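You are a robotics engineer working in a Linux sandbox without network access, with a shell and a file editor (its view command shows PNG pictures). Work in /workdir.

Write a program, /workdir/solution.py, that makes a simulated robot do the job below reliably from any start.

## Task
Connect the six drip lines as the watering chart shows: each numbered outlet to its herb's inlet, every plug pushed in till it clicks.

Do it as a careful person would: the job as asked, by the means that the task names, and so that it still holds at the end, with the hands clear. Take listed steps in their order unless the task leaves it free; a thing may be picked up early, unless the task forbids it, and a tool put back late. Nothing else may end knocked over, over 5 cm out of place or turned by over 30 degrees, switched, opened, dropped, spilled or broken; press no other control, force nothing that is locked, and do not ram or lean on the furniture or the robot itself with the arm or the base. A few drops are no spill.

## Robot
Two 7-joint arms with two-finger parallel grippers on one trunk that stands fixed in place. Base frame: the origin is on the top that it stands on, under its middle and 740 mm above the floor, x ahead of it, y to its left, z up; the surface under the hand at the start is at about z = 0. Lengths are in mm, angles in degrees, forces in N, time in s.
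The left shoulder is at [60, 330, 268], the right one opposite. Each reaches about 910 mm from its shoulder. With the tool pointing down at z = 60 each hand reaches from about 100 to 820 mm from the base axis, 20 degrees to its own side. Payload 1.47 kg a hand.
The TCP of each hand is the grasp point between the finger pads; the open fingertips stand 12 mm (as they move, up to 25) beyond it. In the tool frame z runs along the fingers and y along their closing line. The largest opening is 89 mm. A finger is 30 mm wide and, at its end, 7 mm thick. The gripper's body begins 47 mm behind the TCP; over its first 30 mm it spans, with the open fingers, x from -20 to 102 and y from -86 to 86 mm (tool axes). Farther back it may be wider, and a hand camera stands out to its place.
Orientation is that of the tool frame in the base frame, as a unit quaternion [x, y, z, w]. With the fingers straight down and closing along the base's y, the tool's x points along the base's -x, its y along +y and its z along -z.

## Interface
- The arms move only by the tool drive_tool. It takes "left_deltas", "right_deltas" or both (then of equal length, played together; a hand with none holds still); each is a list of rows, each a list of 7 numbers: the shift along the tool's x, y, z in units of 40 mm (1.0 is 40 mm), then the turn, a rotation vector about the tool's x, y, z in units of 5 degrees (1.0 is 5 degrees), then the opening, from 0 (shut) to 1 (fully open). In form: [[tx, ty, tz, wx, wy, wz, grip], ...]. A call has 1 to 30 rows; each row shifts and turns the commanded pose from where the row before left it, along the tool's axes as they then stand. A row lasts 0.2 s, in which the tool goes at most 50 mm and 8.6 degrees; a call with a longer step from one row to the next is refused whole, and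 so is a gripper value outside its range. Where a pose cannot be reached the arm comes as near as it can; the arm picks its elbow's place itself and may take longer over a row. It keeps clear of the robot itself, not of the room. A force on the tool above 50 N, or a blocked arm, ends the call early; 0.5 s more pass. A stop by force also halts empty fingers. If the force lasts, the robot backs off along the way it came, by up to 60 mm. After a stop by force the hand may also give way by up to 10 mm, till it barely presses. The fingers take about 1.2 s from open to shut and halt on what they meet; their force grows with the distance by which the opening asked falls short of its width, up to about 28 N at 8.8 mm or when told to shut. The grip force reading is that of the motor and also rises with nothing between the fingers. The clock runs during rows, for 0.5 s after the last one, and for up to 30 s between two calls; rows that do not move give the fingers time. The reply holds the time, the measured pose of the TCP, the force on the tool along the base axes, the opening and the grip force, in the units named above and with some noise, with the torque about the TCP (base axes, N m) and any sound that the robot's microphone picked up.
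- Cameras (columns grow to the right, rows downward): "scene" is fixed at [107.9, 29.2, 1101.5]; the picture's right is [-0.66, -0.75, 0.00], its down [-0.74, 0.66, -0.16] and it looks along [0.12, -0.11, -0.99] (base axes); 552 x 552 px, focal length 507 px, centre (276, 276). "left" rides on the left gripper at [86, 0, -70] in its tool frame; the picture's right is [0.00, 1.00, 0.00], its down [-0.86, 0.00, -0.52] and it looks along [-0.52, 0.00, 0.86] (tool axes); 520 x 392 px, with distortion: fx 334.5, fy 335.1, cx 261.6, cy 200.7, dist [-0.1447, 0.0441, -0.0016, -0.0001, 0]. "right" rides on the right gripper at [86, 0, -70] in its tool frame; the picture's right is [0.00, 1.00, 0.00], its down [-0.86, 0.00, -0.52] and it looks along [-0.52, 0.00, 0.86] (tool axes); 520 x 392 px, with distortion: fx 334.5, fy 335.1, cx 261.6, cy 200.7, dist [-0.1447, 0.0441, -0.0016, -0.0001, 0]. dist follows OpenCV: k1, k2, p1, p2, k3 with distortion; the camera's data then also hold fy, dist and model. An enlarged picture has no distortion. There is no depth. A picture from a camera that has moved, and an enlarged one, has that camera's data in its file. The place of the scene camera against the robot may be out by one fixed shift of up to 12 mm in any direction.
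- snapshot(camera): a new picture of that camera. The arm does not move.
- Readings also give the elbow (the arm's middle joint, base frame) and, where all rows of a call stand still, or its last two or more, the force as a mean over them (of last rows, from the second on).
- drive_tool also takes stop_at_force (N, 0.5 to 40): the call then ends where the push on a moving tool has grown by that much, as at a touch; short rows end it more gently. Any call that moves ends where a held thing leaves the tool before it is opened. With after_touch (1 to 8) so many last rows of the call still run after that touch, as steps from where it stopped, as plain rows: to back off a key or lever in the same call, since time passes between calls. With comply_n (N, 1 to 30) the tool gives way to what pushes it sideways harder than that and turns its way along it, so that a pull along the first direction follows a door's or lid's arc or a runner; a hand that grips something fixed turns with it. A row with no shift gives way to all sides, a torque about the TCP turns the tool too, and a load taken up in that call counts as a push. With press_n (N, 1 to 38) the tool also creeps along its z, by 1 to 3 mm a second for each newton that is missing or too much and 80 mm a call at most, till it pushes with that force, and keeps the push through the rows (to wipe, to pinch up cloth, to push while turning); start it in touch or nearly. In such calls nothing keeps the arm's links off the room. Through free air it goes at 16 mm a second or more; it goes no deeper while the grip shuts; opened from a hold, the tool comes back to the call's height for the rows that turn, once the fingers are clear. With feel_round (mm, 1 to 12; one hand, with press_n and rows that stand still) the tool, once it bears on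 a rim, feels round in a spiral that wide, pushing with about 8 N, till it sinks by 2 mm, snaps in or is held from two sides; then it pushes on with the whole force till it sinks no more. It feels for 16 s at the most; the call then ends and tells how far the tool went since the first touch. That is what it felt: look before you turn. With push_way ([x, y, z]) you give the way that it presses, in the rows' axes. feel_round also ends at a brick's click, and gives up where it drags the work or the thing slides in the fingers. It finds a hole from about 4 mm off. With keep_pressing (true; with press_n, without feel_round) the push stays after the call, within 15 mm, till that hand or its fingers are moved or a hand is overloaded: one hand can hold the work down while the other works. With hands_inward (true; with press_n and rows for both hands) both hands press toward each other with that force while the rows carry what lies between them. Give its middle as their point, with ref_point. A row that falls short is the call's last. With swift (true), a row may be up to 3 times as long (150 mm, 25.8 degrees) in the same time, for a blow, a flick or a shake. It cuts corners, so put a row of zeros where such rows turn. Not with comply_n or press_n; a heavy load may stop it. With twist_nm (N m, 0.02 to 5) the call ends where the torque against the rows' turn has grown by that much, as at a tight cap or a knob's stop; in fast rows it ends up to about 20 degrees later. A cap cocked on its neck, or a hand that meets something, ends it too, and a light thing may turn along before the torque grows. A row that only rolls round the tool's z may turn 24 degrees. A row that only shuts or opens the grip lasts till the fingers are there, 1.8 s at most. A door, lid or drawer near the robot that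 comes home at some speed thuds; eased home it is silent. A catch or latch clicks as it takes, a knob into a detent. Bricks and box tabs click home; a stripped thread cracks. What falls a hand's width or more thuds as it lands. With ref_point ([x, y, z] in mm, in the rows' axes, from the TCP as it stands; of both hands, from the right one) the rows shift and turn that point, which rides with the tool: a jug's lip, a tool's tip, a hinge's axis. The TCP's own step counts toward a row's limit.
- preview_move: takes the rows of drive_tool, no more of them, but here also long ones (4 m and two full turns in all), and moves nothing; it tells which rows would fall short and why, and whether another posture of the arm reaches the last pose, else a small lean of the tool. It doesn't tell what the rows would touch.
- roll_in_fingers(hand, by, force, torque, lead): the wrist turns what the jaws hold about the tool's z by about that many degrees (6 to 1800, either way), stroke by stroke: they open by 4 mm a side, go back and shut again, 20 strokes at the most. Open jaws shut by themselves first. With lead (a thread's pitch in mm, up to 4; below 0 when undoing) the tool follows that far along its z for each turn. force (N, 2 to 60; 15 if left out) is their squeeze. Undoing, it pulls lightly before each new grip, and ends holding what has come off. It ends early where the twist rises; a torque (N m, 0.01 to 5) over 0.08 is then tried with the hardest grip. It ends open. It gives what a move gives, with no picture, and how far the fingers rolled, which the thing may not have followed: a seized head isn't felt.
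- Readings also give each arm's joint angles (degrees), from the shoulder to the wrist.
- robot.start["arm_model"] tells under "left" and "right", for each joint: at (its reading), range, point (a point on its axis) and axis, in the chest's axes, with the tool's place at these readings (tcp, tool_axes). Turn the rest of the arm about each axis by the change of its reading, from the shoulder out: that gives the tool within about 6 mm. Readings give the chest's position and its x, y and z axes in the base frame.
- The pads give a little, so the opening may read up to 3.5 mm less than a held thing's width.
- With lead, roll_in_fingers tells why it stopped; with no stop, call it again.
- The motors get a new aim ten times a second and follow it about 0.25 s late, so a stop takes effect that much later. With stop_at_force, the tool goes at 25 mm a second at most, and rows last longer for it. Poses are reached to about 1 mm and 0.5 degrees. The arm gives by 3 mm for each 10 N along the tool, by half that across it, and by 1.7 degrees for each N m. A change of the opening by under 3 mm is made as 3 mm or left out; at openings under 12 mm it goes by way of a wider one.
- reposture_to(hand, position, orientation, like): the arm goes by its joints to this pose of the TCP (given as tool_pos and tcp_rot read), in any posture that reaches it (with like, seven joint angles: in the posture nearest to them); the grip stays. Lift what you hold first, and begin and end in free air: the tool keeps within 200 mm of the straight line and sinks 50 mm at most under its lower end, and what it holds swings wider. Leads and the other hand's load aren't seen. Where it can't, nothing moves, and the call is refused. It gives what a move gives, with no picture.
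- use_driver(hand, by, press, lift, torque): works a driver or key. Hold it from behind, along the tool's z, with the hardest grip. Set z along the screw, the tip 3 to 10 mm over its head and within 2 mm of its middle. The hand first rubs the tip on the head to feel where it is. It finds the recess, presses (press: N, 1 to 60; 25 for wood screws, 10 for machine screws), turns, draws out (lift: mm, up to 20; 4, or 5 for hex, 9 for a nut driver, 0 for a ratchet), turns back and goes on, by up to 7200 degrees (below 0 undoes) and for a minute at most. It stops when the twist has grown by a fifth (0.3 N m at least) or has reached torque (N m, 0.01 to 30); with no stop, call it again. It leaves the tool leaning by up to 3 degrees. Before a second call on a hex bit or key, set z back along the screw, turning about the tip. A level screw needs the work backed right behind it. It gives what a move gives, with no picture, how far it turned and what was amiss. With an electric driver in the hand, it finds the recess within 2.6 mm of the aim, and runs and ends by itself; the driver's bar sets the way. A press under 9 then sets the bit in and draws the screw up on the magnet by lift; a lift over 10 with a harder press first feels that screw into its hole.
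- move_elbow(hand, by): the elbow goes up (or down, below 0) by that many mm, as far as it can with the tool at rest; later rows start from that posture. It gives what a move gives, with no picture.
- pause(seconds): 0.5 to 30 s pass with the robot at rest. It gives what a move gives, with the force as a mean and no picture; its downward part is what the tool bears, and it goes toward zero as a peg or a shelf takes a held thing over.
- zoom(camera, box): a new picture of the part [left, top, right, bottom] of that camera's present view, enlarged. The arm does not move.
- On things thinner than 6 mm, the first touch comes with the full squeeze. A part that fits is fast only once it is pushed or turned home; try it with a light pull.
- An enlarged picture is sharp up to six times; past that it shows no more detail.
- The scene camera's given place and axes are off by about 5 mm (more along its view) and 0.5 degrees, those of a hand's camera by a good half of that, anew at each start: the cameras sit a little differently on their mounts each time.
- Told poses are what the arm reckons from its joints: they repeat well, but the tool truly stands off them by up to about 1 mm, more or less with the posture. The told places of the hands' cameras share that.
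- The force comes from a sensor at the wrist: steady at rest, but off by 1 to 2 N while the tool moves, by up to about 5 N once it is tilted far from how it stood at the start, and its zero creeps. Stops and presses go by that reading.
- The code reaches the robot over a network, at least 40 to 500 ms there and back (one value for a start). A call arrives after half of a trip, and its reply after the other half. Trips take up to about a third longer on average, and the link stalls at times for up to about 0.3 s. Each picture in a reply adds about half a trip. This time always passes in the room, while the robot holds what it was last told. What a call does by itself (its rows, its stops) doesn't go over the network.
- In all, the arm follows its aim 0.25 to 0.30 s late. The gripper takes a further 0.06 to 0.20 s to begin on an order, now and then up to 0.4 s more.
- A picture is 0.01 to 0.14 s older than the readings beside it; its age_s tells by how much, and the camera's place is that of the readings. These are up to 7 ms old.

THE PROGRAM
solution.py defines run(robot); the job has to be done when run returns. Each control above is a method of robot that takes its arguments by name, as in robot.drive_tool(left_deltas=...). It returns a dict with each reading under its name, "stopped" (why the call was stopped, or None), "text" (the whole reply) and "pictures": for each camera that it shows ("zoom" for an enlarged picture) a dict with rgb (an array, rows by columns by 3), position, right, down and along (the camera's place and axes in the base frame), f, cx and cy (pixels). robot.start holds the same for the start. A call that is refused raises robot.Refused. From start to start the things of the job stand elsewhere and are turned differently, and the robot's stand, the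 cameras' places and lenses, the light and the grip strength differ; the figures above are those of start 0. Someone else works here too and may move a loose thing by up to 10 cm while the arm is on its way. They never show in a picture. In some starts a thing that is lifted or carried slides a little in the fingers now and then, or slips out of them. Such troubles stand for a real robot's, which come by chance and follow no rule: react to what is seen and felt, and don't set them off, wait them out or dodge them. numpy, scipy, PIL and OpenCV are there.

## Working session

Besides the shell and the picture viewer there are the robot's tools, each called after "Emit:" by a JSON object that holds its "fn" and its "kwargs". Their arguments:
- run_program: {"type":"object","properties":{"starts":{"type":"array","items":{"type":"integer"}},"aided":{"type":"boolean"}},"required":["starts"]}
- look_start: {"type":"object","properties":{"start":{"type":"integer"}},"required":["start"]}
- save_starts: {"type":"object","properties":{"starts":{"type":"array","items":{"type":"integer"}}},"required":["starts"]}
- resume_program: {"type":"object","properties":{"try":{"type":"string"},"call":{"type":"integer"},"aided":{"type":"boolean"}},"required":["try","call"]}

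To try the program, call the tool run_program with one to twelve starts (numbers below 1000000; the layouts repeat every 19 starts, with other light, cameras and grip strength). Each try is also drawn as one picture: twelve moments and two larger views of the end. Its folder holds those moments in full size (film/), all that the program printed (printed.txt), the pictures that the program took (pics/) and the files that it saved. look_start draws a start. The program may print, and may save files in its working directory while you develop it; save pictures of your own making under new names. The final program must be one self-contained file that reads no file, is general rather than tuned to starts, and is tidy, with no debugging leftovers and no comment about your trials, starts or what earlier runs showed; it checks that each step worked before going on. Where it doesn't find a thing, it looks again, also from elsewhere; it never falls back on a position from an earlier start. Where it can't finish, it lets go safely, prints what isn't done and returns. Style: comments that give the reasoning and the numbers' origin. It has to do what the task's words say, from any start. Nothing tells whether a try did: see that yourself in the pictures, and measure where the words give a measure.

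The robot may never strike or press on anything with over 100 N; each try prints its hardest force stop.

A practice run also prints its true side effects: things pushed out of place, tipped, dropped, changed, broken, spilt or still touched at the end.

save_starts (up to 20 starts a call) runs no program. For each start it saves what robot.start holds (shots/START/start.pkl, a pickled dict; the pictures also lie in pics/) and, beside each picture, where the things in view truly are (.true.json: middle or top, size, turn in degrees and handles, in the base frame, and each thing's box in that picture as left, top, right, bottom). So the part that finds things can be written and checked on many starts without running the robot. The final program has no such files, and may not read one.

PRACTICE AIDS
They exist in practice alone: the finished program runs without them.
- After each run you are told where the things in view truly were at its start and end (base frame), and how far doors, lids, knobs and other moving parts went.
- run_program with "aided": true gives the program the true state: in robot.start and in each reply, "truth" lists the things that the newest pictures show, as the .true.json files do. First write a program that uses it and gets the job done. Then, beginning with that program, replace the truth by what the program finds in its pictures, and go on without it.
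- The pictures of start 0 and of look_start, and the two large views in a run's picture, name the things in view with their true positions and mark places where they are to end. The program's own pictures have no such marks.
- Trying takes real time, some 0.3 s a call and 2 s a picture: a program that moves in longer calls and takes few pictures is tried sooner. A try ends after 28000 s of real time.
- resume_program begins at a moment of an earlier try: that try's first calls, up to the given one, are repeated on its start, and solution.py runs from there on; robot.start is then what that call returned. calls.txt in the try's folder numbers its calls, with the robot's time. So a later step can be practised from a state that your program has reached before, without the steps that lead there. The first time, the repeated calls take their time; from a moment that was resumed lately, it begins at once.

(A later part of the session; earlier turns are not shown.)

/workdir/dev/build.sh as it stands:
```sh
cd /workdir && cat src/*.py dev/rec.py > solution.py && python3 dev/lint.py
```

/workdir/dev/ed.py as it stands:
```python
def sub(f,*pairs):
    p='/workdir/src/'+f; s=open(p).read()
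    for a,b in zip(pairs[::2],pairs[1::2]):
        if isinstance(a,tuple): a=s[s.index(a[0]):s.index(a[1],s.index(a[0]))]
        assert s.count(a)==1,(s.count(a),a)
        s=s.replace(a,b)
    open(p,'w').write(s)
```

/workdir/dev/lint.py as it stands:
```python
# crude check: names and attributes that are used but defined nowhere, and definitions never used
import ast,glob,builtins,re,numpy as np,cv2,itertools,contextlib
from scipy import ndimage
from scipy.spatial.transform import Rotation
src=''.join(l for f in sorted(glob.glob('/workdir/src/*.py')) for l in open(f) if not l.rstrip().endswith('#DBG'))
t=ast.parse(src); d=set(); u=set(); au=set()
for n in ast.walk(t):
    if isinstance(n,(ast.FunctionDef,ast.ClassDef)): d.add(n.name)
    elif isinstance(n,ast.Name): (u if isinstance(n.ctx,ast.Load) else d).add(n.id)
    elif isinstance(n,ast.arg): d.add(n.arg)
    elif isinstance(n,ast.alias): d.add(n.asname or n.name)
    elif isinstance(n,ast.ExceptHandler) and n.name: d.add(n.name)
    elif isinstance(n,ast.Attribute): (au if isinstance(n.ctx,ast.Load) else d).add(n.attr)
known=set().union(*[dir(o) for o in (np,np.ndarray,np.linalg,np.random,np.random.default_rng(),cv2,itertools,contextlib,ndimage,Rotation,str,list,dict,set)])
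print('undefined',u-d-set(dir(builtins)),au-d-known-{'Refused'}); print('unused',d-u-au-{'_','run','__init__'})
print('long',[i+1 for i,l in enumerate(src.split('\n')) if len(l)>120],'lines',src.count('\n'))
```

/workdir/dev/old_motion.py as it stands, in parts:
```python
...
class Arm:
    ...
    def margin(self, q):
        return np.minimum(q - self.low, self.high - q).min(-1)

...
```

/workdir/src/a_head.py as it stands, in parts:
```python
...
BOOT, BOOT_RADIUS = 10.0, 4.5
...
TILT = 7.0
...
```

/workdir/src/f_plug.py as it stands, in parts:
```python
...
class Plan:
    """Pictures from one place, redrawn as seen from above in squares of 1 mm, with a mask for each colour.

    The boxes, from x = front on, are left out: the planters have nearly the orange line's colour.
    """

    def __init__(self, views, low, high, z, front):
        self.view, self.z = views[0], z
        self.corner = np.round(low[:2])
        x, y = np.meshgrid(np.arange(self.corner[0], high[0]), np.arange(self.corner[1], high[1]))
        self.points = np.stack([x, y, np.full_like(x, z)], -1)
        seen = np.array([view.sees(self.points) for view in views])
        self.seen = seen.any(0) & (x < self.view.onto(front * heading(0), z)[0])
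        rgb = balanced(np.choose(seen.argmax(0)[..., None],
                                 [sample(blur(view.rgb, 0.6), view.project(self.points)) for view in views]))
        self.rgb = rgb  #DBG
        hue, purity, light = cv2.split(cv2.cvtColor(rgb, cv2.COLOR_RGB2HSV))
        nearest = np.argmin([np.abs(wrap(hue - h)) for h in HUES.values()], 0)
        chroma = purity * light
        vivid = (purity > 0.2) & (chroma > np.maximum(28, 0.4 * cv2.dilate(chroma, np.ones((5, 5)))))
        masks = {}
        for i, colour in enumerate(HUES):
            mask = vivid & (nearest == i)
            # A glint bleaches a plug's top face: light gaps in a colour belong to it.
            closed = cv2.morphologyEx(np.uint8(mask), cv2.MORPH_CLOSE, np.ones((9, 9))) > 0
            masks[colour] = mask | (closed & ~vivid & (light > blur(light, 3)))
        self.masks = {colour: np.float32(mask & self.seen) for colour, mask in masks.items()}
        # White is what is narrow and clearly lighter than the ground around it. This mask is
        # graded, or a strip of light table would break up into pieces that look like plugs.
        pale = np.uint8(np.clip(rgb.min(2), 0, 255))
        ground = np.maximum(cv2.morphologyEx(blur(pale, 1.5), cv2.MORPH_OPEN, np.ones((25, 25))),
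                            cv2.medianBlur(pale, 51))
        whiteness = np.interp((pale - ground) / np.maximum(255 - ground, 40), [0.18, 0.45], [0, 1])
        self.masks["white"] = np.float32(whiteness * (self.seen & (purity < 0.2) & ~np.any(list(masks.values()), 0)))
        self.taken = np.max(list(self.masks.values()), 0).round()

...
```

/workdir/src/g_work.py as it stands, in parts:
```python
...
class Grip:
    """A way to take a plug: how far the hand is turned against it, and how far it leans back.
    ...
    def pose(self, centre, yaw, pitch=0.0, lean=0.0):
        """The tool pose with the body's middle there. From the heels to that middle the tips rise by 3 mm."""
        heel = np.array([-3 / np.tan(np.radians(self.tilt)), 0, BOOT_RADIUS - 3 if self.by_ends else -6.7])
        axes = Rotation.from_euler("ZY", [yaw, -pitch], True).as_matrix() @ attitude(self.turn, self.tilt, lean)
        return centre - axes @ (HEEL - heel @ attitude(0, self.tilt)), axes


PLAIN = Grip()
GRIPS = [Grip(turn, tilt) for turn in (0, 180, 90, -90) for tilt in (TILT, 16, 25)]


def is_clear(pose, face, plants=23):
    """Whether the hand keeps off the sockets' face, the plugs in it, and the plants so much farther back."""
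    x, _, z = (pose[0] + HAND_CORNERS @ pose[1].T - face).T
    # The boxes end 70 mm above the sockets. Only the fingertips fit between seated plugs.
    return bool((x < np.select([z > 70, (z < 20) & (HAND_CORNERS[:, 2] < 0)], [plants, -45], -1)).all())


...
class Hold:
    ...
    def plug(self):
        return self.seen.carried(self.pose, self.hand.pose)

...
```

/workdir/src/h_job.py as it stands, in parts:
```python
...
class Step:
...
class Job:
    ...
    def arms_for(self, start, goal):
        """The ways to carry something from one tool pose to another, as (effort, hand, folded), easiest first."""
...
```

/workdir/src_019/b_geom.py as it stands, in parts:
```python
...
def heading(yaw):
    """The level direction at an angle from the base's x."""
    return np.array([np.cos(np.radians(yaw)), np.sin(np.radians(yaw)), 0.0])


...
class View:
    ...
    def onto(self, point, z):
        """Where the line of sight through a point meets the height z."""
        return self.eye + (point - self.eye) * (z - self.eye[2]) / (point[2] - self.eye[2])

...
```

```bash
cd /workdir && cat src/h_job.py; cat dev/rec.py; cat dev/t_shift.py
```

```text
# --------------------------------------------------------------- the whole job

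@dataclass
class Step:
    plug: Plug
    socket: Socket
    action: str                    # "connect"; or first "shift" the plug or "pull" its line to a better place
    grip: Grip = PLAIN
    hand: Hand = None
    folded: bool = False


class Job:
    def __init__(self, robot):
        self.link = Link(robot)
        self.hands = {1: Hand(self.link, "left"), -1: Hand(self.link, "right")}
        self.sockets = []
        self.middle = np.zeros(3)  # of the outlets
        self.plans = {}            # the newest plan of each side
        self.loose = {1: [], -1: []}
        self.tried = []            # all steps so far

    def park(self, hand):
        """Have a hand wait off to its side, and farther out if the rig stands toward that side."""
        position, axes = hand.parking
        hand.travel((position + max(hand.side * self.middle[1], 0) * heading(90 * hand.side), axes))

    def use(self, side, opening=FULL_OPENING, folded=False):
        """A hand that is ready to work. One arm works at a time."""
        self.park(self.hands[-side])
        hand = self.hands[side]
        hand.asked = opening
        hand.settle(folded)
        return hand

    def side_of(self, point):
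        return 1 if point[1] > self.middle[1] else -1

    # ---- looking

    def survey(self, stagger):
        """Find the sockets along the whole front, and read from the chart which belong together."""
        views = []
        for side in (-1, 1):
            hand = self.use(side)
            hand.mount_error = np.zeros(3)
            own = []
            # 155 mm apart, so that each socket is in two pictures at least. The outer
            # views turn outward with the arm, which spares the last joint.
            for y in (535, 380, 225, 70):
                aim = np.array([440 + stagger, side * (y - stagger), 230])
                yaw = side * max(side * yaw_of(aim - hand.foot) + 5, 0)
                hand.travel(hand.pose_for_eye(aim - 200 * heading(yaw), attitude(yaw, 22)))
                own.append((hand.snapshot(), hand.axes))
            hand.mount_error = mount_error(hand.camera, [view for view, _ in own])
            print('mount', hand.mount_error)  #DBG
            for view, axes in own:
                view.eye += axes @ hand.mount_error
                views.append(view)
        sockets = make_sockets(find_rings(views), views)
        if not any(socket.is_outlet for socket in sockets):
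            raise Setback("no outlets were found")
        self.middle = np.mean([socket.centre for socket in sockets if socket.is_outlet], 0)
        # The chart stands on the back of the outlets' box.
        hand.travel(hand.pose_for_eye(self.middle + [-250, stagger, 330], attitude(0, 40)))
        pair_sockets(sockets, read_chart(hand.snapshot(), self.middle + [95, 0, 55]), views)
        self.sockets = sockets
        for s in sockets: print(s.name, s.centre, '%.1f' % yaw_of(s.axis), s.partner.name)  #DBG

    def look_over(self, side, again=False):
        """Find the loose plugs on one side of the outlets. Looking again, from elsewhere, adds to them."""
        hand = self.use(side)
        # The camera looks straight down between the open fingers, and is clear of its own arm.
        centre = at_height(self.middle + [-160, side * 280, 0], LYING)
        eye = centre + ([-50, -side * 90, 440] if again else [10, 0, 480])
        hand.travel(hand.pose_for_eye(eye, attitude(90 * side, -22 if again else -31, -7 * side * again)))
        corners = np.array([[i, j, 0] for i in (160, -160) for j in (150, -150)])
        views = [hand.zoom(centre + [0, y, 0] + corners) for y in (-145, 145)]
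        plan = self.plans[side] = Plan(views, centre - [190, 310, 0], centre + [190, 310, 0], LYING, self.middle[0])
        found = [plug for colour in COLOURS for plug in plan.plugs(colour) if self.is_loose(plug, plan)]
        if again:
            found += [old for old in self.loose[side] if not any(old.is_near(plug, 15) for plug in found)]
        self.loose[side] = found
        print('loose', side, ' '.join('%s(%d,%d|%d %.2f %.2f)' % (p.colour[0], p.centre[0], p.centre[1], p.yaw, p.clarity, plan.crowding(p)) for p in self.loose[side]))  #DBG
        PLANS.append((len(self.link.robot.log) - 1, side, plan.corner, cv2.imencode('.jpg', np.uint8(np.clip(plan.rgb * plan.seen[..., None], 0, 255)))[1]))  #DBG

    def is_loose(self, plug, plan):
        """Not a plug that sits in its socket, nor a part of the robot's white feet."""
        return (not any(s.colour == plug.colour and np.linalg.norm(plan.view.onto(s.seat, plan.z) - plug.centre) < 22
                        for s in self.sockets)
                and all(np.linalg.norm(plug.centre - hand.foot) > 75 for hand in self.hands.values())
                and plug.centre[0] < self.middle[0] - 3)

    def inspect(self):
        """Look at every plug that was put in, and strike off those that are not home any more."""
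        for i in range(0, len(self.sockets), 3):
            group = [socket for socket in self.sockets[i:i + 3] if socket.colour]
            if group:
                seats = np.array([socket.seat for socket in group])
                hand = self.use(self.side_of(seats[0]))
                hand.travel(hand.pose_for_eye(seats.mean(0) + [-140, 0, 175], attitude(0, TILT)))
                view = hand.zoom(seats, 35)
                for socket in group:
                    if not is_seated(socket, view):
                        socket.colour = None

    # ---- choosing

    def sockets_for(self, plug):
        """The sockets that this plug may go to, each with a cost that sets the order of the work.

        A line that is carried back over one that lies on it hooks round it and
        may not reach. So all first ends go to outlets, beginning with the line
        next to the rig, and then the second ends to inlets, from the middle out.
        The lines lie staggered: the ends that stick out go first, which bares
        the others. A left end takes the left socket of its pair, so that no
        line has to be turned round.
        """
        used = [socket for socket in self.sockets if socket.colour == plug.colour]
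        if used:
            return [(100 + abs(s.partner.centre[1] - self.middle[1]) / 3, s.partner)
                    for s in used if not s.partner.colour]
        side, outer = self.side_of(plug.centre), True
        others = [other for other in self.loose[1] + self.loose[-1]
                  if other.colour == plug.colour and not other.is_near(plug, 30)]
        if others:
            other = max(others, key=lambda p: p.clarity)
            side = np.sign(plug.centre[1] - other.centre[1])
            outer = side == self.side_of((plug.centre + other.centre) / 2)
        order = (self.middle[0] - plug.centre[0]) / 3 + 45 * (not outer)
        return [(order + 30 * (not s.is_outlet) - side * (s.centre[1] - self.middle[1]) / 50, s)
                for s in self.sockets
                if not s.colour and not s.partner.colour and side * (s.centre[1] - s.partner.centre[1]) > 0]

    def arms_for(self, start, goal):
        """The ways to carry something from one tool pose to another, as (effort, hand, folded), easiest first."""
        ways = []
        for hand, folded in itertools.product(self.hands.values(), (False, True)):
            # A wrist is folded only near its foot. It then stands 130 mm out beyond
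            # the hand, where the tallest plant must not be.
            if folded and (np.linalg.norm(hand.arm_line(start)) > 330 or start[0][0] > self.middle[0] - 130):
                continue
            effort = hand.effort(start, goal, folded)
            if effort < np.inf and is_clear(start, self.middle - 4 * heading(0)):
                ways.append((effort, hand, folded))
        return sorted(ways, key=lambda way: way[0])

    def tried_on(self, plug):
        """The steps that were of no use, since this plug still lies where it lay."""
        return [step for step in self.tried if step.plug.is_near(plug, 12)]

    def steps_for(self, plug, plan):
        """What could be done with a plug, as (cost, step). What has been of no use costs more each time."""
        tried = self.tried_on(plug)
        crowded, covered = plan.crowding(plug) > CROWDED, plan.cover(plug, NOSE + 2 * BODY_HALF + BOOT) > 0
        # A plug that has got in front of the outlets or up to a box goes early, before more lines bury it.
        x, y, _ = plug.centre - self.middle
        astray = (abs(y) < 180 or x > -66) and plug.clarity > 0.75
        cost = 12 * crowded - 90 * astray + 300 * max(0.75 - plug.clarity, 0) + 3 * len(tried) ** 2
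        for order, socket in self.sockets_for(plug):
            options = [(20, Step(plug, socket, "pull"))]
            for action, grip in [("connect", PLAIN), *(("shift", grip) for grip in GRIPS)]:
                start = grip.pose(plug.centre, plug.yaw)
                goal, extra = PLAIN.pose(socket.seat, socket.yaw), 0
                if action == "shift":
                    goal, extra = start, grip.tilt / 9 + (13 + 10 * covered if grip.by_ends else 12 + 15 * crowded)
                options += [(extra + effort / 10, Step(plug, socket, action, grip, hand, folded))
                            for effort, hand, folded in self.arms_for(start, goal)]
            for extra, step in options:
                alike = [old for old in tried if (old.action, old.grip.turn) == (step.action, step.grip.turn)]
                same = [old for old in alike if (old.grip, old.hand, old.folded) == (step.grip, step.hand, step.folded)]
                yield cost + order + extra + (10 + 12 * crowded) * len(alike) + 2 * len(same), step

    def best_step(self):
        options = [option for side, plan in self.plans.items() for plug in self.loose[side]
                   for option in self.steps_for(plug, plan)]
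        return min(options, key=lambda option: option[0])[1] if options else None

    def choose(self):
        """The best next step, by a fresh look at its side, and by more looks while a plug is missing."""
        step = self.best_step()
        first = self.side_of(step.plug.centre) if step else 1
        fresh = []
        for side, again in ((first, False), (-first, False), (-first, True), (first, True)):
            self.look_over(side, again)
            fresh += self.loose[side]
            step = self.best_step()
            known = [socket.colour for socket in self.sockets]
            known += [plug.colour for plug in self.loose[1] + self.loose[-1] if plug.clarity > 0.7]
            if step and step.plug in fresh and all(known.count(colour) >= 2 for colour in COLOURS):
                break
        return step

    def free_spot(self, step, pulled=None):
        """A near place where the plug would lie with room round it, and from where an arm can plug it in."""
        plug, plan = step.plug, self.plan_of(step.plug)
        spots = plan.points[::6, ::6][plan.seen[::6, ::6]]
        x, y, _ = (spots - self.middle).T
        spots = spots[(x > -235) & (x < -80) & (np.abs(y) < 520)]
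        shifts = (spots - plug.centre) * [1, 1, 0]
        lengths = np.linalg.norm(shifts, axis=1)
        # The line behind the plug should not come to lie on another plug or line either.
        taken = plan.share(plan.others(plug.colour), spots, heading(plug.yaw),
                           [-90, -75, -60, -48, *range(-36, 29, 4)], range(-24, 25, 4))
        cost = (lengths + np.linalg.norm(spots - step.socket.centre, axis=1) / 3) / 100 + 30 * taken + (lengths < 45)
        # Toward the mat's middle line, since the plug springs part of the way back.
        cost += ((spots[:, 0] - self.middle[0] + 155) / 65) ** 2
        if pulled is not None:
            cost += 2 * np.maximum(0.7 - unit(shifts) @ pulled, 0)
        goal = PLAIN.pose(step.socket.seat, step.socket.yaw)
        for spot in spots[np.argsort(cost)]:
            # Let go, the plug swings as its line wills.
            if (is_clear(step.grip.pose(spot, plug.yaw), self.middle - 10 * heading(0))
                    and all(self.arms_for(PLAIN.pose(spot, plug.yaw + swing), goal) for swing in (0, 15, -15))):
                return spot
        raise Setback("there is no free place on the mat")

    def plan_of(self, plug):
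        return self.plans[1 if plug in self.loose[1] else -1]

    # ---- doing

    def pull(self, step):
        """Take the line as near to its plug as the fingers fit, and bring the plug to a free place."""
        plug, plan = step.plug, self.plan_of(step.plug)

        def pinch(place, way):
            return at_height(place, MAT + FINGER_REACH), attitude(yaw_of(way))

        # Where pulling was of no use, a place farther along is taken.
        least = 60 * sum(old.action == "pull" for old in self.tried_on(plug)[:-1])
        holds = [hold for hold in plan.holds_on_line(plug, plug.centre, 300)
                 if np.linalg.norm(hold[0] - plug.centre) > least % 240]
        for (place, way), facing in itertools.product(holds, (1, -1)):
            arms = self.arms_for(pinch(place, facing * way), pinch(place, facing * way))
            if arms:
                break
        else:
            raise Setback(f"the fingers fit nowhere round the {plug.colour} line")
        _, hand, folded = arms[0]
        self.use(hand.side, LINE_OPENING, folded).travel(look_pose(hand, place, yaw_of(facing * way)))
        close = Plan([hand.zoom(place, 55)], place - 60, place + 60, MAT + LINE_RADIUS, self.middle[0])
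        holds = [(spot, along * np.sign(along @ way)) for spot, along in close.holds_on_line(plug, place, 30)]
        holds = [(spot, along) for spot, along in holds if is_clear(pinch(spot, facing * along), self.middle)]
        if not holds:
            raise Setback(f"the fingers do not fit round the {plug.colour} line")
        place, way = holds[0]
        reach_down(hand, pinch(place, facing * way))
        hand.set_opening(LINE_RADIUS)
        print('pinched', place, hand.position, hand.opening)  #DBG
        if not LINE_RADIUS < hand.opening < 3.2 * LINE_RADIUS:
            raise Setback(f"the {plug.colour} line is not in the fingers")
        # A short end is stiff and goes where the hand goes; a long one can only be pulled.
        length = np.linalg.norm(place - plug.centre)
        shift = at_height(self.free_spot(step, -way if length > 65 else None) - plug.centre, 0)
        # The plug is first drawn out backward from under whatever lies across it.
        cover = plan.cover(plug, min(length, 65) + BODY_HALF + NOSE)
        start = hand.position
        drawn, goal = (start - way * (cover + 12 * (cover > 0)), hand.axes), (start + shift, hand.axes)
        print('shift', shift, 'length %.0f' % length, 'drawn', drawn[0] - hand.position)  #DBG
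        if not hand.drive(raised(hand.pose, 8), raised(drawn, 8), raised(drawn, 35), raised(goal, 35),
                          raised(goal, 4), step=10, stop_at_force=5):
            # A taut line would stay caught on the fingers.
            hand.shift(20 * unit(start - hand.position), step=5, stop_at_force=10)
        let_go(hand)

    def approach(self, step):
        """Bring the step's hand over its plug and look at that closely: (plug, view)."""
        plug, grip = step.plug, step.grip
        hand = self.use(step.hand.side, grip.widths[1] + PLAY, step.folded)
        above = look_pose(hand, plug.centre, plug.yaw)
        if step.action == "shift" or not is_clear(above, self.middle):
            above = raised(grip.pose(plug.centre, plug.yaw), 95)
        hand.travel(above)
        plug, view = examine(hand, plug, self.plan_of(plug).view, self.middle[0])
        print('close', plug.centre, 'yaw %.1f pitch %.1f roll %.1f clarity %.2f' % (plug.yaw, plug.pitch, plug.roll, plug.clarity), TRUE(hand, plug))  #DBG
        if not is_clear(grip.pose(plug.centre, plug.yaw), self.middle):
            raise Setback(f"the {plug.colour} plug lies too close to the boxes")
        return plug, view

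    def shift(self, step):
        """Take a plug that cannot be plugged in from where it lies, and lay it in a better place."""
        spot = self.free_spot(step)
        plug, view = self.approach(step)
        goal = step.grip.pose(spot, plug.yaw)
        pick(step.hand, step.grip, plug, view, [goal])
        lay_down(step.hand, goal, 25)

    def connect(self, step):
        hand, socket = step.hand, step.socket
        plug, view = self.approach(step)
        onward = [PLAIN.pose(at_height(socket.seat - STAGING * socket.axis, CARRY), socket.yaw),
                  PLAIN.pose(socket.centre, socket.yaw)]
        hold = Hold(hand, pick(hand, PLAIN, plug, view, onward))
        origin = hand.pose
        # A line that is plugged in at its other end is not tugged: 5 N may pull a plug out. But where
        # it drags through other lines, each new try may pull a little harder.
        pull = min(2 + 2 * sum(old.action == "connect" and old.socket is socket for old in self.tried), 12)
        try:
            hold.carry(raised(hand.pose, CARRY - hold.plug.centre[2]))
            hold.carry(*hand.sweep(hand.pose, hold.before(socket)),
                       **({"stop_at_force": pull} if socket.partner.colour else {}))
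            if not any(hold.insert(socket, by_feel) for by_feel in (False, False, True)):
                raise Setback(f"the {plug.colour} plug did not click into {socket.name}")
        except Setback:
            # Back the way it came, which leaves the lines in their order.
            hold.check()
            if hold.depth(socket) > -40:
                hold.carry(hold.before(socket))
            lay_down(hand, origin, 50)
            raise
        socket.colour = plug.colour
        let_go(hand)
        if not is_seated(socket, hand.zoom(socket.seat, 30)):
            socket.colour = None
            raise Setback(f"the {plug.colour} plug did not stay in {socket.name}")

    def recover(self):
        """After a setback: hands open and up, whatever they were doing."""
        for hand in self.hands.values():
            if hand.position[2] < 70 or hand.asked < 10:
                let_go(hand)

    def work(self):
        for hand in self.hands.values():
            # The hands may start above the plants: up first, then back.
            x, y, z = hand.position
            hand.move((np.array([x, y, max(z, 300)]), hand.axes),
                      (np.array([min(x, hand.foot[0] + LANE + 40), y, 320]), hand.axes))
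        for stagger in (0, 25, -25):
            try:
                self.survey(stagger)
                break
            except Setback as setback:
                print(f"Looking again: {setback}.")
        for _ in range(5 * len(self.sockets)):
            try:
                if all(socket.colour for socket in self.sockets) or "pop" in self.link.sounds:
                    self.link.sounds = ""
                    self.inspect()
                    if all(socket.colour for socket in self.sockets):
                        return
                step = self.choose()
                if not step:
                    return
                print('STEP t=%.0f' % self.link.state['time'], step.action, step.plug.colour, step.plug.centre, (step.socket.name, step.hand and step.hand.name, step.folded), step.grip.turn, step.grip.tilt)  #DBG
                self.tried.append(step)
                {"connect": self.connect, "shift": self.shift, "pull": self.pull}[step.action](step)
            except Setback as setback:
                print(f"Trying again: {setback}.")
                self.recover()
                self.n = getattr(self, 'n', 0) + 1  #DBG
                if self.n > MAXFAIL: return  #DBG


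def run(robot):
    job = Job(robot)
    try:
        job.work()
        for hand in job.hands.values():
            job.park(hand)
    except Setback as setback:
        print(f"Stopped: {setback}.")
    empty = [socket.name for socket in job.sockets if not socket.colour]
    if not job.sockets:
        print("Not done: the sockets or the chart could not be made out, so no line is connected.")
    elif empty:
        print(f"Not done: no plug is in {', '.join(empty)}.")
    else:
        print("All six lines are connected as the chart shows.")


# ---- development recorder
import pickle as _pk, traceback as _tb
_run = run
class _Rec:
    def __init__(s, r):
        s.r = r; s.start = r.start; s.Refused = r.Refused; s.log = [('start', {}, s._pack(r.start))]
    def _pack(s, rep):
        rep = dict(rep)
        rep['pictures'] = {k: dict(v, rgb=cv2.imencode('.png', np.asarray(v['rgb'], np.uint8))[1]) for k, v in rep.get('pictures', {}).items()}
        return rep
    def __getattr__(s, name):
        def f(**k):
            try: rep = getattr(s.r, name)(**k)
            except s.r.Refused as e:
                s.log.append((name, k, {'refused': str(e)})); raise
            s.log.append((name, k, s._pack(rep))); s.last = rep
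            return rep
        return f
def run(robot):
    r = _Rec(robot)
    import builtins
    globals()['print'] = lambda *a: builtins.print(f'[{len(r.log)-1}]', *a)
    np.set_printoptions(precision=1, suppress=True, linewidth=200)
    try: _run(r)
    except Exception: _tb.print_exc(); print(_tb.format_exc())
    finally:
        _pk.dump(r.log, open('log.pkl', 'wb'))
        _pk.dump(PLANS, open('plans.pkl', 'wb'))
        builtins.print(' ' * 2600)
PLANS = []
MAXFAIL = 8
def TRUE(hand, p):
    t = [t for t in hand.link.robot.last.get('truth', []) if t['name'] == p.colour + ' plug']
    t = min(t, key=lambda t: np.linalg.norm(t['centre'] - p.centre), default=None)
    return 'true %s tilt %s' % (t['centre'] - p.centre - p.axis, t.get('tilt')) if t and np.linalg.norm(t['centre'] - p.centre) < 60 else ''

def _run(robot):
    job = Job(robot)
    for hand in job.hands.values():
        x, y, z = hand.position
        hand.move((np.array([x, y, max(z, 300)]), hand.axes), (np.array([min(x, hand.foot[0] + LANE + 40), y, 320]), hand.axes))
    job.survey(0)
    free = job.free_spot
    def find(side, colour):
        job.look_over(side)
        return max((p for p in job.loose[side] if p.colour == colour), key=lambda p: p.clarity)
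    def do(step):
        print('STEP t=%.0f' % job.link.state['time'], step.action, step.plug.colour, step.plug.centre, (step.hand and step.hand.name, step.folded), step.grip)
        job.tried.append(step)
        try:
            getattr(job, step.action)(step); return True
        except Setback as e:
            print('Trying again', e); job.recover()
    near = 1 if job.middle[1] > -60 else -1
    for side, colour, x, look, tilt in ((-near, 'white', 428, 0, TILT), (near, 'red', 165, 180, 25), (near, 'white', 400, 0, TILT), (-near, 'orange', 430, 0, TILT)):
        try:
            plug = find(side, colour)
            grip = Grip(90 if abs(wrap(plug.yaw + 90 - look)) < 90 else -90, tilt)
            job.free_spot = lambda step, pulled=None: np.array([x, plug.centre[1] - 8 * side, 9.0])
            do(Step(plug, job.sockets[0], 'shift', grip, job.hands[side], False))
            job.free_spot = free; job.tried = []
            for _ in range(3):
                plug = find(side, colour)
                steps = sorted(job.steps_for(plug, job.plans[side]), key=lambda o: o[0])
                if steps[0][1].action == 'connect':
                    print('RES connectable', colour, plug.centre); break
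                do(steps[0][1])
        except Exception:
            print('RES', _tb.format_exc()[-300:])
```

```bash
cd /workdir && grep -E "STEP|loose|RES|Trying" runs/020_start4/printed.txt | cut -c1-260; cat dev/lastplans.py; cat dev/lg.py; python3 dev/lastplans.py 1 2 020_start4:-1
```

```text
[28] loose -1 r(231,-364|-87 0.99 0.00) o(335,-344|-87 0.99 0.00) y(275,-306|-87 0.99 0.00) g(308,-280|-87 0.99 0.00) b(242,-282|-87 0.99 0.55) w(374,-306|-87 0.94 0.00)
[28] STEP t=52 shift white [ 374. -306.    9.] ('right', False) Grip(turn=90, tilt=7.0)
[44] loose -1 r(231,-364|-87 1.00 0.00) o(335,-344|-87 0.99 0.00) y(275,-306|-87 0.99 0.00) g(308,-280|-87 0.99 0.00) b(242,-282|-87 0.99 0.62) w(430,-300|-87 0.72 0.00)
[44] STEP t=81 pull white [ 430. -300.    9.] (None, False) Grip(turn=0, tilt=7.0)
[44] Trying again the fingers fit nowhere round the white line
[46] loose -1 r(231,-365|-87 0.99 0.00) o(335,-344|-87 0.99 0.00) y(275,-307|-87 0.99 0.00) g(308,-280|-87 0.99 0.00) b(242,-282|-87 0.99 0.61) w(430,-299|-87 0.72 0.00)
[46] STEP t=81 pull white [ 430. -299.    9.] (None, False) Grip(turn=0, tilt=7.0)
[46] Trying again the fingers fit nowhere round the white line
[48] loose -1 r(231,-365|-87 0.99 0.00) o(335,-344|-87 0.99 0.00) y(275,-306|-87 0.99 0.00) g(308,-280|-87 0.99 0.00) b(242,-282|-87 0.99 0.60) w(430,-300|-87 0.73 0.00)
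[48] STEP t=81 pull white [ 430. -300.    9.] (None, False) Grip(turn=0, tilt=7.0)
[48] Trying again the fingers fit nowhere round the white line
[52] loose 1 r(206,246|96 0.98 0.14) o(326,266|88 0.99 0.00) y(267,304|88 0.99 0.00) g(306,331|88 0.99 0.00) b(225,329|88 0.99 0.00) w(365,305|88 0.92 0.00)
[52] STEP t=88 shift red [206. 246.   9.] ('left', False) Grip(turn=90, tilt=25)
[70] loose 1 r(162,239|96 0.99 0.00) o(326,266|88 0.98 0.00) y(267,304|88 0.99 0.00) g(306,331|88 0.99 0.00) b(225,329|88 0.98 0.00) w(366,304|88 0.98 0.00)
[70] STEP t=120 shift red [162. 239.   9.] ('left', True) Grip(turn=90, tilt=7.0)
[101] loose 1 r(264,411|88 0.98 0.00) o(326,266|88 0.98 0.00) y(267,304|88 0.99 0.64) g(306,330|88 0.99 0.00) b(222,343|96 0.98 0.00) w(366,304|88 0.95 0.00)
[101] RES connectable red [264. 411.   9.]
[103] loose 1 r(264,412|88 0.98 0.00) o(326,266|88 0.98 0.00) y(267,304|88 0.99 0.65) g(306,330|88 0.99 0.00) b(222,342|96 0.98 0.00) w(366,304|88 0.96 0.00)
[103] STEP t=184 shift white [366. 304.   9.] ('left', False) Grip(turn=-90, tilt=7.0)
[119] loose 1 r(264,412|88 0.99 0.00) o(327,266|88 0.99 0.00) y(267,304|88 0.99 0.64) g(306,331|88 0.99 0.00) b(222,343|96 0.98 0.00) w(402,297|88 0.96 0.00)
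[119] STEP t=212 shift white [402. 297.   9.] ('left', False) Grip(turn=-90, tilt=7.0)
[135] loose 1 r(264,412|88 0.98 0.00) o(327,266|88 0.98 0.00) y(267,304|88 0.99 0.66) g(306,330|88 0.99 0.00) b(222,343|96 0.98 0.00) w(357,224|80 0.96 0.00)
[135] RES connectable white [357. 224.   9.]
[139] loose -1 r(217,-193|-87 0.99 0.00) o(335,-344|-87 0.99 0.00) y(275,-306|-87 0.99 0.00) g(308,-280|-87 0.99 0.00) b(235,-264|-104 0.99 0.00)
[139] STEP t=247 shift orange [ 335. -344.    9.] ('right', False) Grip(turn=90, tilt=7.0)
[155] loose -1 r(217,-194|-87 0.99 0.00) y(275,-306|-87 0.99 0.00) g(308,-280|-87 0.99 0.00) b(235,-264|-104 0.99 0.00)
[155] RES Traceback (most recent call last):
    return max((p for p in job.loose[side] if p.colour == colour), key=lambda p: p.clarity)
# dev/lastplans.py cols scale RUN:side[:call] ...
import pickle,sys,glob,cv2,numpy as np
cols=int(sys.argv[1]); S=float(sys.argv[2]); ims=[]
for a in sys.argv[3:]:
    a=a.split(':'); P=pickle.load(open(glob.glob(f'/workdir/runs/{a[0]}')[0]+'/plans.pkl','rb')); upto=int(a[2]) if len(a)>2 else 9999
    i,side,c,j=[p for p in P if p[1]==int(a[1]) and p[0]<=upto][-1]
    im=np.ascontiguousarray(np.transpose(cv2.imdecode(j,1),(1,0,2))[::-1,::-1,::-1][:380,:620]); im=cv2.resize(im,None,fx=S,fy=S,interpolation=cv2.INTER_AREA)
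    cv2.putText(im,f'{a[0]} {i}',(3,im.shape[0]-5),0,0.5,(255,0,255),1); ims.append(im)
while len(ims)%cols: ims.append(ims[0]*0)
cv2.imwrite('/workdir/pics/a.png',np.vstack([np.hstack(ims[i:i+cols]) for i in range(0,len(ims),cols)]))
import pickle, glob, cv2, numpy as np, sys, os
np.set_printoptions(precision=1, suppress=True, linewidth=200)
for _f in sorted(glob.glob('/workdir/src/*.py')): exec(compile(open(_f).read(),_f,'exec'))
def getlog(run):
    return pickle.load(open(glob.glob(f'/workdir/runs/{run}')[0]+'/log.pkl','rb'))
def pic(entry):
    p=dict(list(entry[2]['pictures'].values())[0]); p['rgb']=cv2.imdecode(p['rgb'],1); return p
def save(name,rgb): cv2.imwrite('/workdir/pics/'+name,np.clip(rgb,0,255).astype(np.uint8)[:,:,::-1])
def grid(ims,cols):
    ims=list(ims)
    while len(ims)%cols: ims.append(ims[0]*0)
    return np.vstack([np.hstack(ims[i:i+cols]) for i in range(0,len(ims),cols)])
def state_before(L,i):
    while 'left_tool_pos' not in L[i][2]: i-=1
    return L[i][2]
def draw_plug(view,plug,im=None,col=(255,0,255),S=1):
    im=cv2.resize(view.rgb,None,fx=S,fy=S,interpolation=cv2.INTER_CUBIC) if im is None else im
    c,n=prism(np.array([[*plug.centre,plug.yaw,plug.pitch,plug.roll]])); uv=(view.project(c[0])+0.5)*S-0.5
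    L=lambda a,b: cv2.line(im,tuple(int(round(v)) for v in a),tuple(int(round(v)) for v in b),col,1)
    for k in range(6):
        if n[0,k]@(view.eye-c[0,0,k])>0:
            L(uv[0,k],uv[1,k]); L(uv[0,(k+1)%6],uv[1,(k+1)%6]); L(uv[1,k],uv[1,(k+1)%6])
        L(uv[0,k],uv[0,(k+1)%6])
    L((view.project(plug.centre+13*plug.axis)+.5)*S-.5,(view.project(plug.tip)+.5)*S-.5)
    return im
def plan_img(P):
    cols=dict(red=(255,0,0),orange=(255,128,0),yellow=(255,255,0),green=(0,200,0),blue=(0,80,255),white=(255,255,255))
    im=sum(P.masks[c][...,None]*np.float32(cols[c]) for c in cols)+40*P.seen[...,None]
    return np.ascontiguousarray(im,np.float32)
def middle(v,z=9):
    d=v.axes@np.r_[(v.size/2-v.centre)/v.focal,1]; return v.eye+d*(z-v.eye[2])/d[2]
```

View /workdir/pics/a.png

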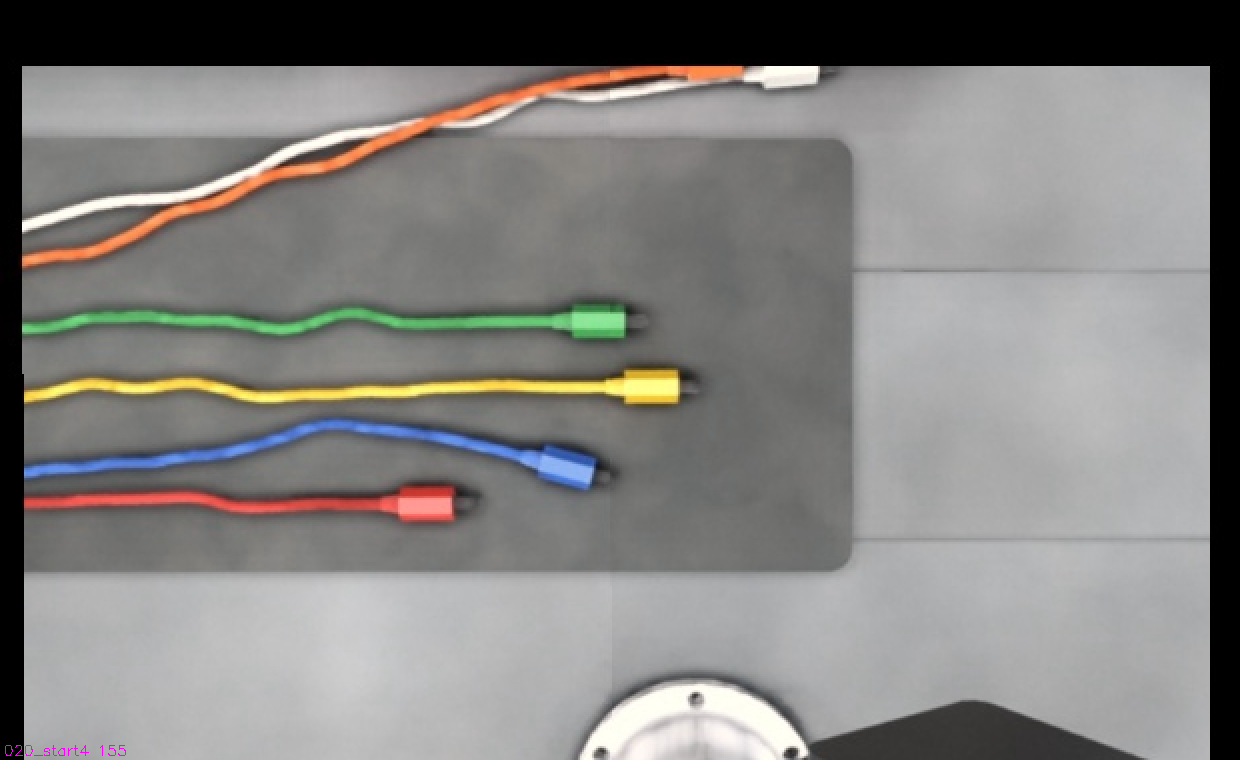

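```bash
cd /workdir && for d in runs/01[6-9]_start*; do echo -n "$d: "; grep -h "loose" $d/printed.txt | grep -oE "[rwoygb]\([0-9]+,-?[0-9]+\|-?[0-9]+ [0-9.]+" | awk -F'[(,| ]' '$2>380 && $5>0.65 {k=$1 int($3/40); if($2>m[k]){m[k]=$2; s[k]=$0}} END{for(k in s) printf "%s) ", s[k]; print ""}'; done
```

```text
runs/016_start0: 
runs/016_start6: 
runs/017_start0: 
runs/017_start1: w(423,-313|-64 0.91) w(427,-378|-80 0.90) 
runs/017_start2: 
runs/017_start4: 
runs/017_start6: 
runs/017_start8: w(428,-264|-55 0.93) w(427,-283|-64 0.93) 
runs/018_start1: 
runs/018_start4: 
runs/018_start6: 
runs/018_start8: 
runs/019_start0: w(423,-415|-55 0.97) w(385,-394|-55 0.96) w(426,-465|-72 0.93) w(429,-495|-80 0.82) 
runs/019_start10: w(393,-380|-112 0.96) 
runs/019_start11: w(418,-241|-72 0.87) w(432,-299|-80 0.91) 
runs/019_start12: 
runs/019_start16: o(385,-407|-72 0.98) w(402,-404|-72 0.84) 
runs/019_start2: o(435,52|-23 0.76) o(417,93|-23 0.73) 
runs/019_start3: 
runs/019_start4: w(414,-356|-48 0.98) w(393,-374|-104 0.95) 
runs/019_start5: y(400,19|8 0.99) y(384,85|16 0.98) o(412,40|32 0.99) w(385,-509|-104 0.95) 
runs/019_start7: w(384,368|88 0.95) 
runs/019_start8: 
runs/019_start9: w(438,-72|0 0.92) o(420,102|40 0.79) o(385,221|64 0.97) g(401,108|48 0.96) 
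```

View /workdir/start0/pics/000_scene.png

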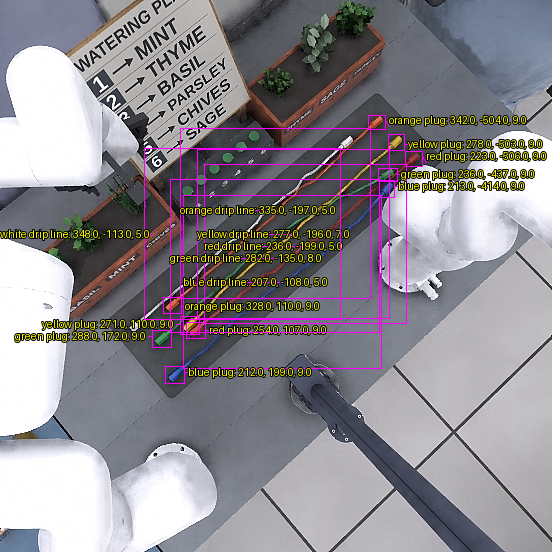

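```bash
cd /workdir && cat dev/ed.py && cat > /tmp/e.py <<'EOF'
exec(open('/workdir/dev/ed.py').read())
sub('g_work.py',
'''        """The tool pose with the body's middle there. From the heels to that middle the tips rise by 3 mm."""
        heel = np.array([-3 / np.tan(np.radians(self.tilt)), 0, BOOT_RADIUS - 3 if self.by_ends else -6.7])
''','''        """The tool pose with the body's middle there."""
        # From the heels to that middle the tips rise by 3 mm from the mat, or by 5 mm to the top of the boot.
        rise, below = (5, 5 - BOOT_RADIUS) if self.by_ends else (3, 6.7)
        heel = np.array([-rise / np.tan(np.radians(self.tilt)), 0, -below])
''',
'''GRIPS = [Grip(turn, tilt) for turn in (0, 180, 90, -90) for tilt in (TILT, 16, 25)]
''','''GRIPS = [*(Grip(turn, tilt) for turn in (0, 180) for tilt in (TILT, 16, 25)),
         *(Grip(turn, tilt) for turn in (90, -90) for tilt in (12, 25)),
         # A little askew, the hand can stand square to a box; the closing fingers turn the plug.
         *(Grip(turn, 12) for turn in (80, 100, -80, -100))]
''')
sub('f_plug.py',
'''    The boxes, from x = front on, are left out: the planters have nearly the orange line's colour.
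''','''    The boxes, from x = front on, are left out: the planters have nearly the orange line's colour.
    White is sought a little farther, since that line lies next to them and may get pushed up to them.
''',
'''        self.seen = seen.any(0) & (x < self.view.onto(front * heading(0), z)[0])
''','''        beyond = x - self.view.onto(front * heading(0), z)[0]
        self.seen = seen.any(0) & (beyond < 6)
''',
'''        vivid = (purity > 0.2) & (chroma > np.maximum(28, 0.4 * cv2.dilate(chroma, np.ones((5, 5)))))
''','''        vivid = (purity > 0.2) & (chroma > np.maximum(28, 0.4 * cv2.dilate(chroma, np.ones((5, 5))))) & (beyond < 0)
''')
sub('h_job.py',
'''    def arms_for(self, start, goal):
        """The ways to carry something from one tool pose to another, as (effort, hand, folded), easiest first."""
        ways = []
''','''    def arms_for(self, start, goal, margin=4):
        """The ways to carry something from one tool pose to another, as (effort, hand, folded), easiest first."""
        if not is_clear(start, self.middle - margin * heading(0)):
            return []
        ways = []
''',
'''            if effort < np.inf and is_clear(start, self.middle - 4 * heading(0)):
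''','''            if effort < np.inf:
''',
'''                    goal, extra = start, grip.tilt / 9 + (13 + 10 * covered if grip.by_ends else 12 + 15 * crowded)
                options += [(extra + effort / 10, Step(plug, socket, action, grip, hand, folded))
                            for effort, hand, folded in self.arms_for(start, goal)]
''','''                    goal, extra = start, 12 + grip.tilt / 9 + 2 * (grip.turn % 90 != 0)
                    extra += 10 * covered if grip.by_ends else 15 * crowded
                options += [(extra + effort / 10, Step(plug, socket, action, grip, hand, folded))
                            for effort, hand, folded in self.arms_for(start, goal, -2 if grip.by_ends else 4)]
''',
'''        cost = (lengths + np.linalg.norm(spots - step.socket.centre, axis=1) / 3) / 100 + 30 * taken + (lengths < 45)
''','''        cost = (lengths / 100) ** 2 + (lengths < 45) + np.linalg.norm(spots - step.socket.centre, axis=1) / 300
        cost += 30 * taken
''',
'''            # Let go, the plug swings as its line wills.
            if (is_clear(step.grip.pose(spot, plug.yaw), self.middle - 10 * heading(0))
                    and all(self.arms_for(PLAIN.pose(spot, plug.yaw + swing), goal) for swing in (0, 15, -15))):
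                return spot
''','''            there = step.grip.pose(spot, plug.yaw)
            if step.hand and not (is_clear(there, self.middle - 10 * heading(0))
                                  and step.hand.effort(there, there, step.folded) < np.inf):
                continue
            # Let go, the plug swings as its line wills.
            if all(self.arms_for(PLAIN.pose(spot, plug.yaw + swing), goal) for swing in (0, 15, -15)):
                return spot
''',
'''        if not is_clear(grip.pose(plug.centre, plug.yaw), self.middle):
''','''        # At its ends the fingertips stand out less than the plug itself, so there they need no margin.
        if not is_clear(grip.pose(plug.centre, plug.yaw), self.middle + 2 * grip.by_ends * heading(0)):
''')
EOF
python3 /tmp/e.py && sed -i 's/MAXFAIL = 8/MAXFAIL = 12/' dev/rec.py && sh dev/build.sh && cat > /tmp/t.py <<'EOF'
exec(open('/workdir/dev/lg.py').read())
m=np.array([440,0,42.])
for yaw in (-90,-85,-80,-72,-64,-55,-45,-30,-100,-110,-120):
    r=[]
    for g in GRIPS:
        xs=[x for x in range(340,440) if is_clear(g.pose(np.array([x,0,8.]),yaw), m+(2 if g.by_ends else -4)*heading(0))]
        r.append((max(xs,default=0),g.turn,g.tilt))
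    touch=440-max(7,25*abs(np.cos(np.radians(yaw)))+3)
    print(yaw,'touch %.0f'%touch,sorted(r)[::-1][:3])
EOF
python3 /tmp/t.py
```

```text
def sub(f,*pairs):
    p='/workdir/src/'+f; s=open(p).read()
    for a,b in zip(pairs[::2],pairs[1::2]):
        if isinstance(a,tuple): a=s[s.index(a[0]):s.index(a[1],s.index(a[0]))]
        assert s.count(a)==1,(s.count(a),a)
        s=s.replace(a,b)
    open(p,'w').write(s)
undefined set() set()
unused set()
long [] lines 1487
-90 touch 433 [(435, 90, 12), (432, 100, 12), (432, 80, 12)]
-85 touch 433 [(434, 90, 12), (434, 80, 12), (430, 100, 12)]
-80 touch 433 [(435, 80, 12), (432, 90, 12), (424, 100, 12)]
-72 touch 429 [(433, 80, 12), (427, 90, 12), (420, 90, 25)]
-64 touch 426 [(429, 80, 12), (419, 90, 25), (418, 90, 12)]
-55 touch 423 [(419, 80, 12), (414, 90, 25), (409, 90, 12)]
-45 touch 419 [(409, 80, 12), (405, 90, 25), (401, 90, 12)]
-30 touch 415 [(408, 0, 25), (402, 0, 16), (399, 0, 7.0)]
-100 touch 433 [(435, 100, 12), (432, 90, 12), (424, 80, 12)]
-110 touch 428 [(432, 100, 12), (424, 90, 12), (420, 90, 25)]
-120 touch 424 [(424, 100, 12), (418, 90, 25), (414, 90, 12)]
```

```bash
cd /workdir && sh dev/build.sh && tail -5 solution.py && grep -n "askew" solution.py
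```

```text
undefined set() set()
unused set()
long [] lines 1487
MAXFAIL = 12
def TRUE(hand, p):
    t = [t for t in hand.link.robot.last.get('truth', []) if t['name'] == p.colour + ' plug']
    t = min(t, key=lambda t: np.linalg.norm(t['centre'] - p.centre), default=None)
    return 'true %s tilt %s' % (t['centre'] - p.centre - p.axis, t.get('tilt')) if t and np.linalg.norm(t['centre'] - p.centre) < 60 else ''
912:         # A little askew, the hand can stand square to a box; the closing fingers turn the plug.
```

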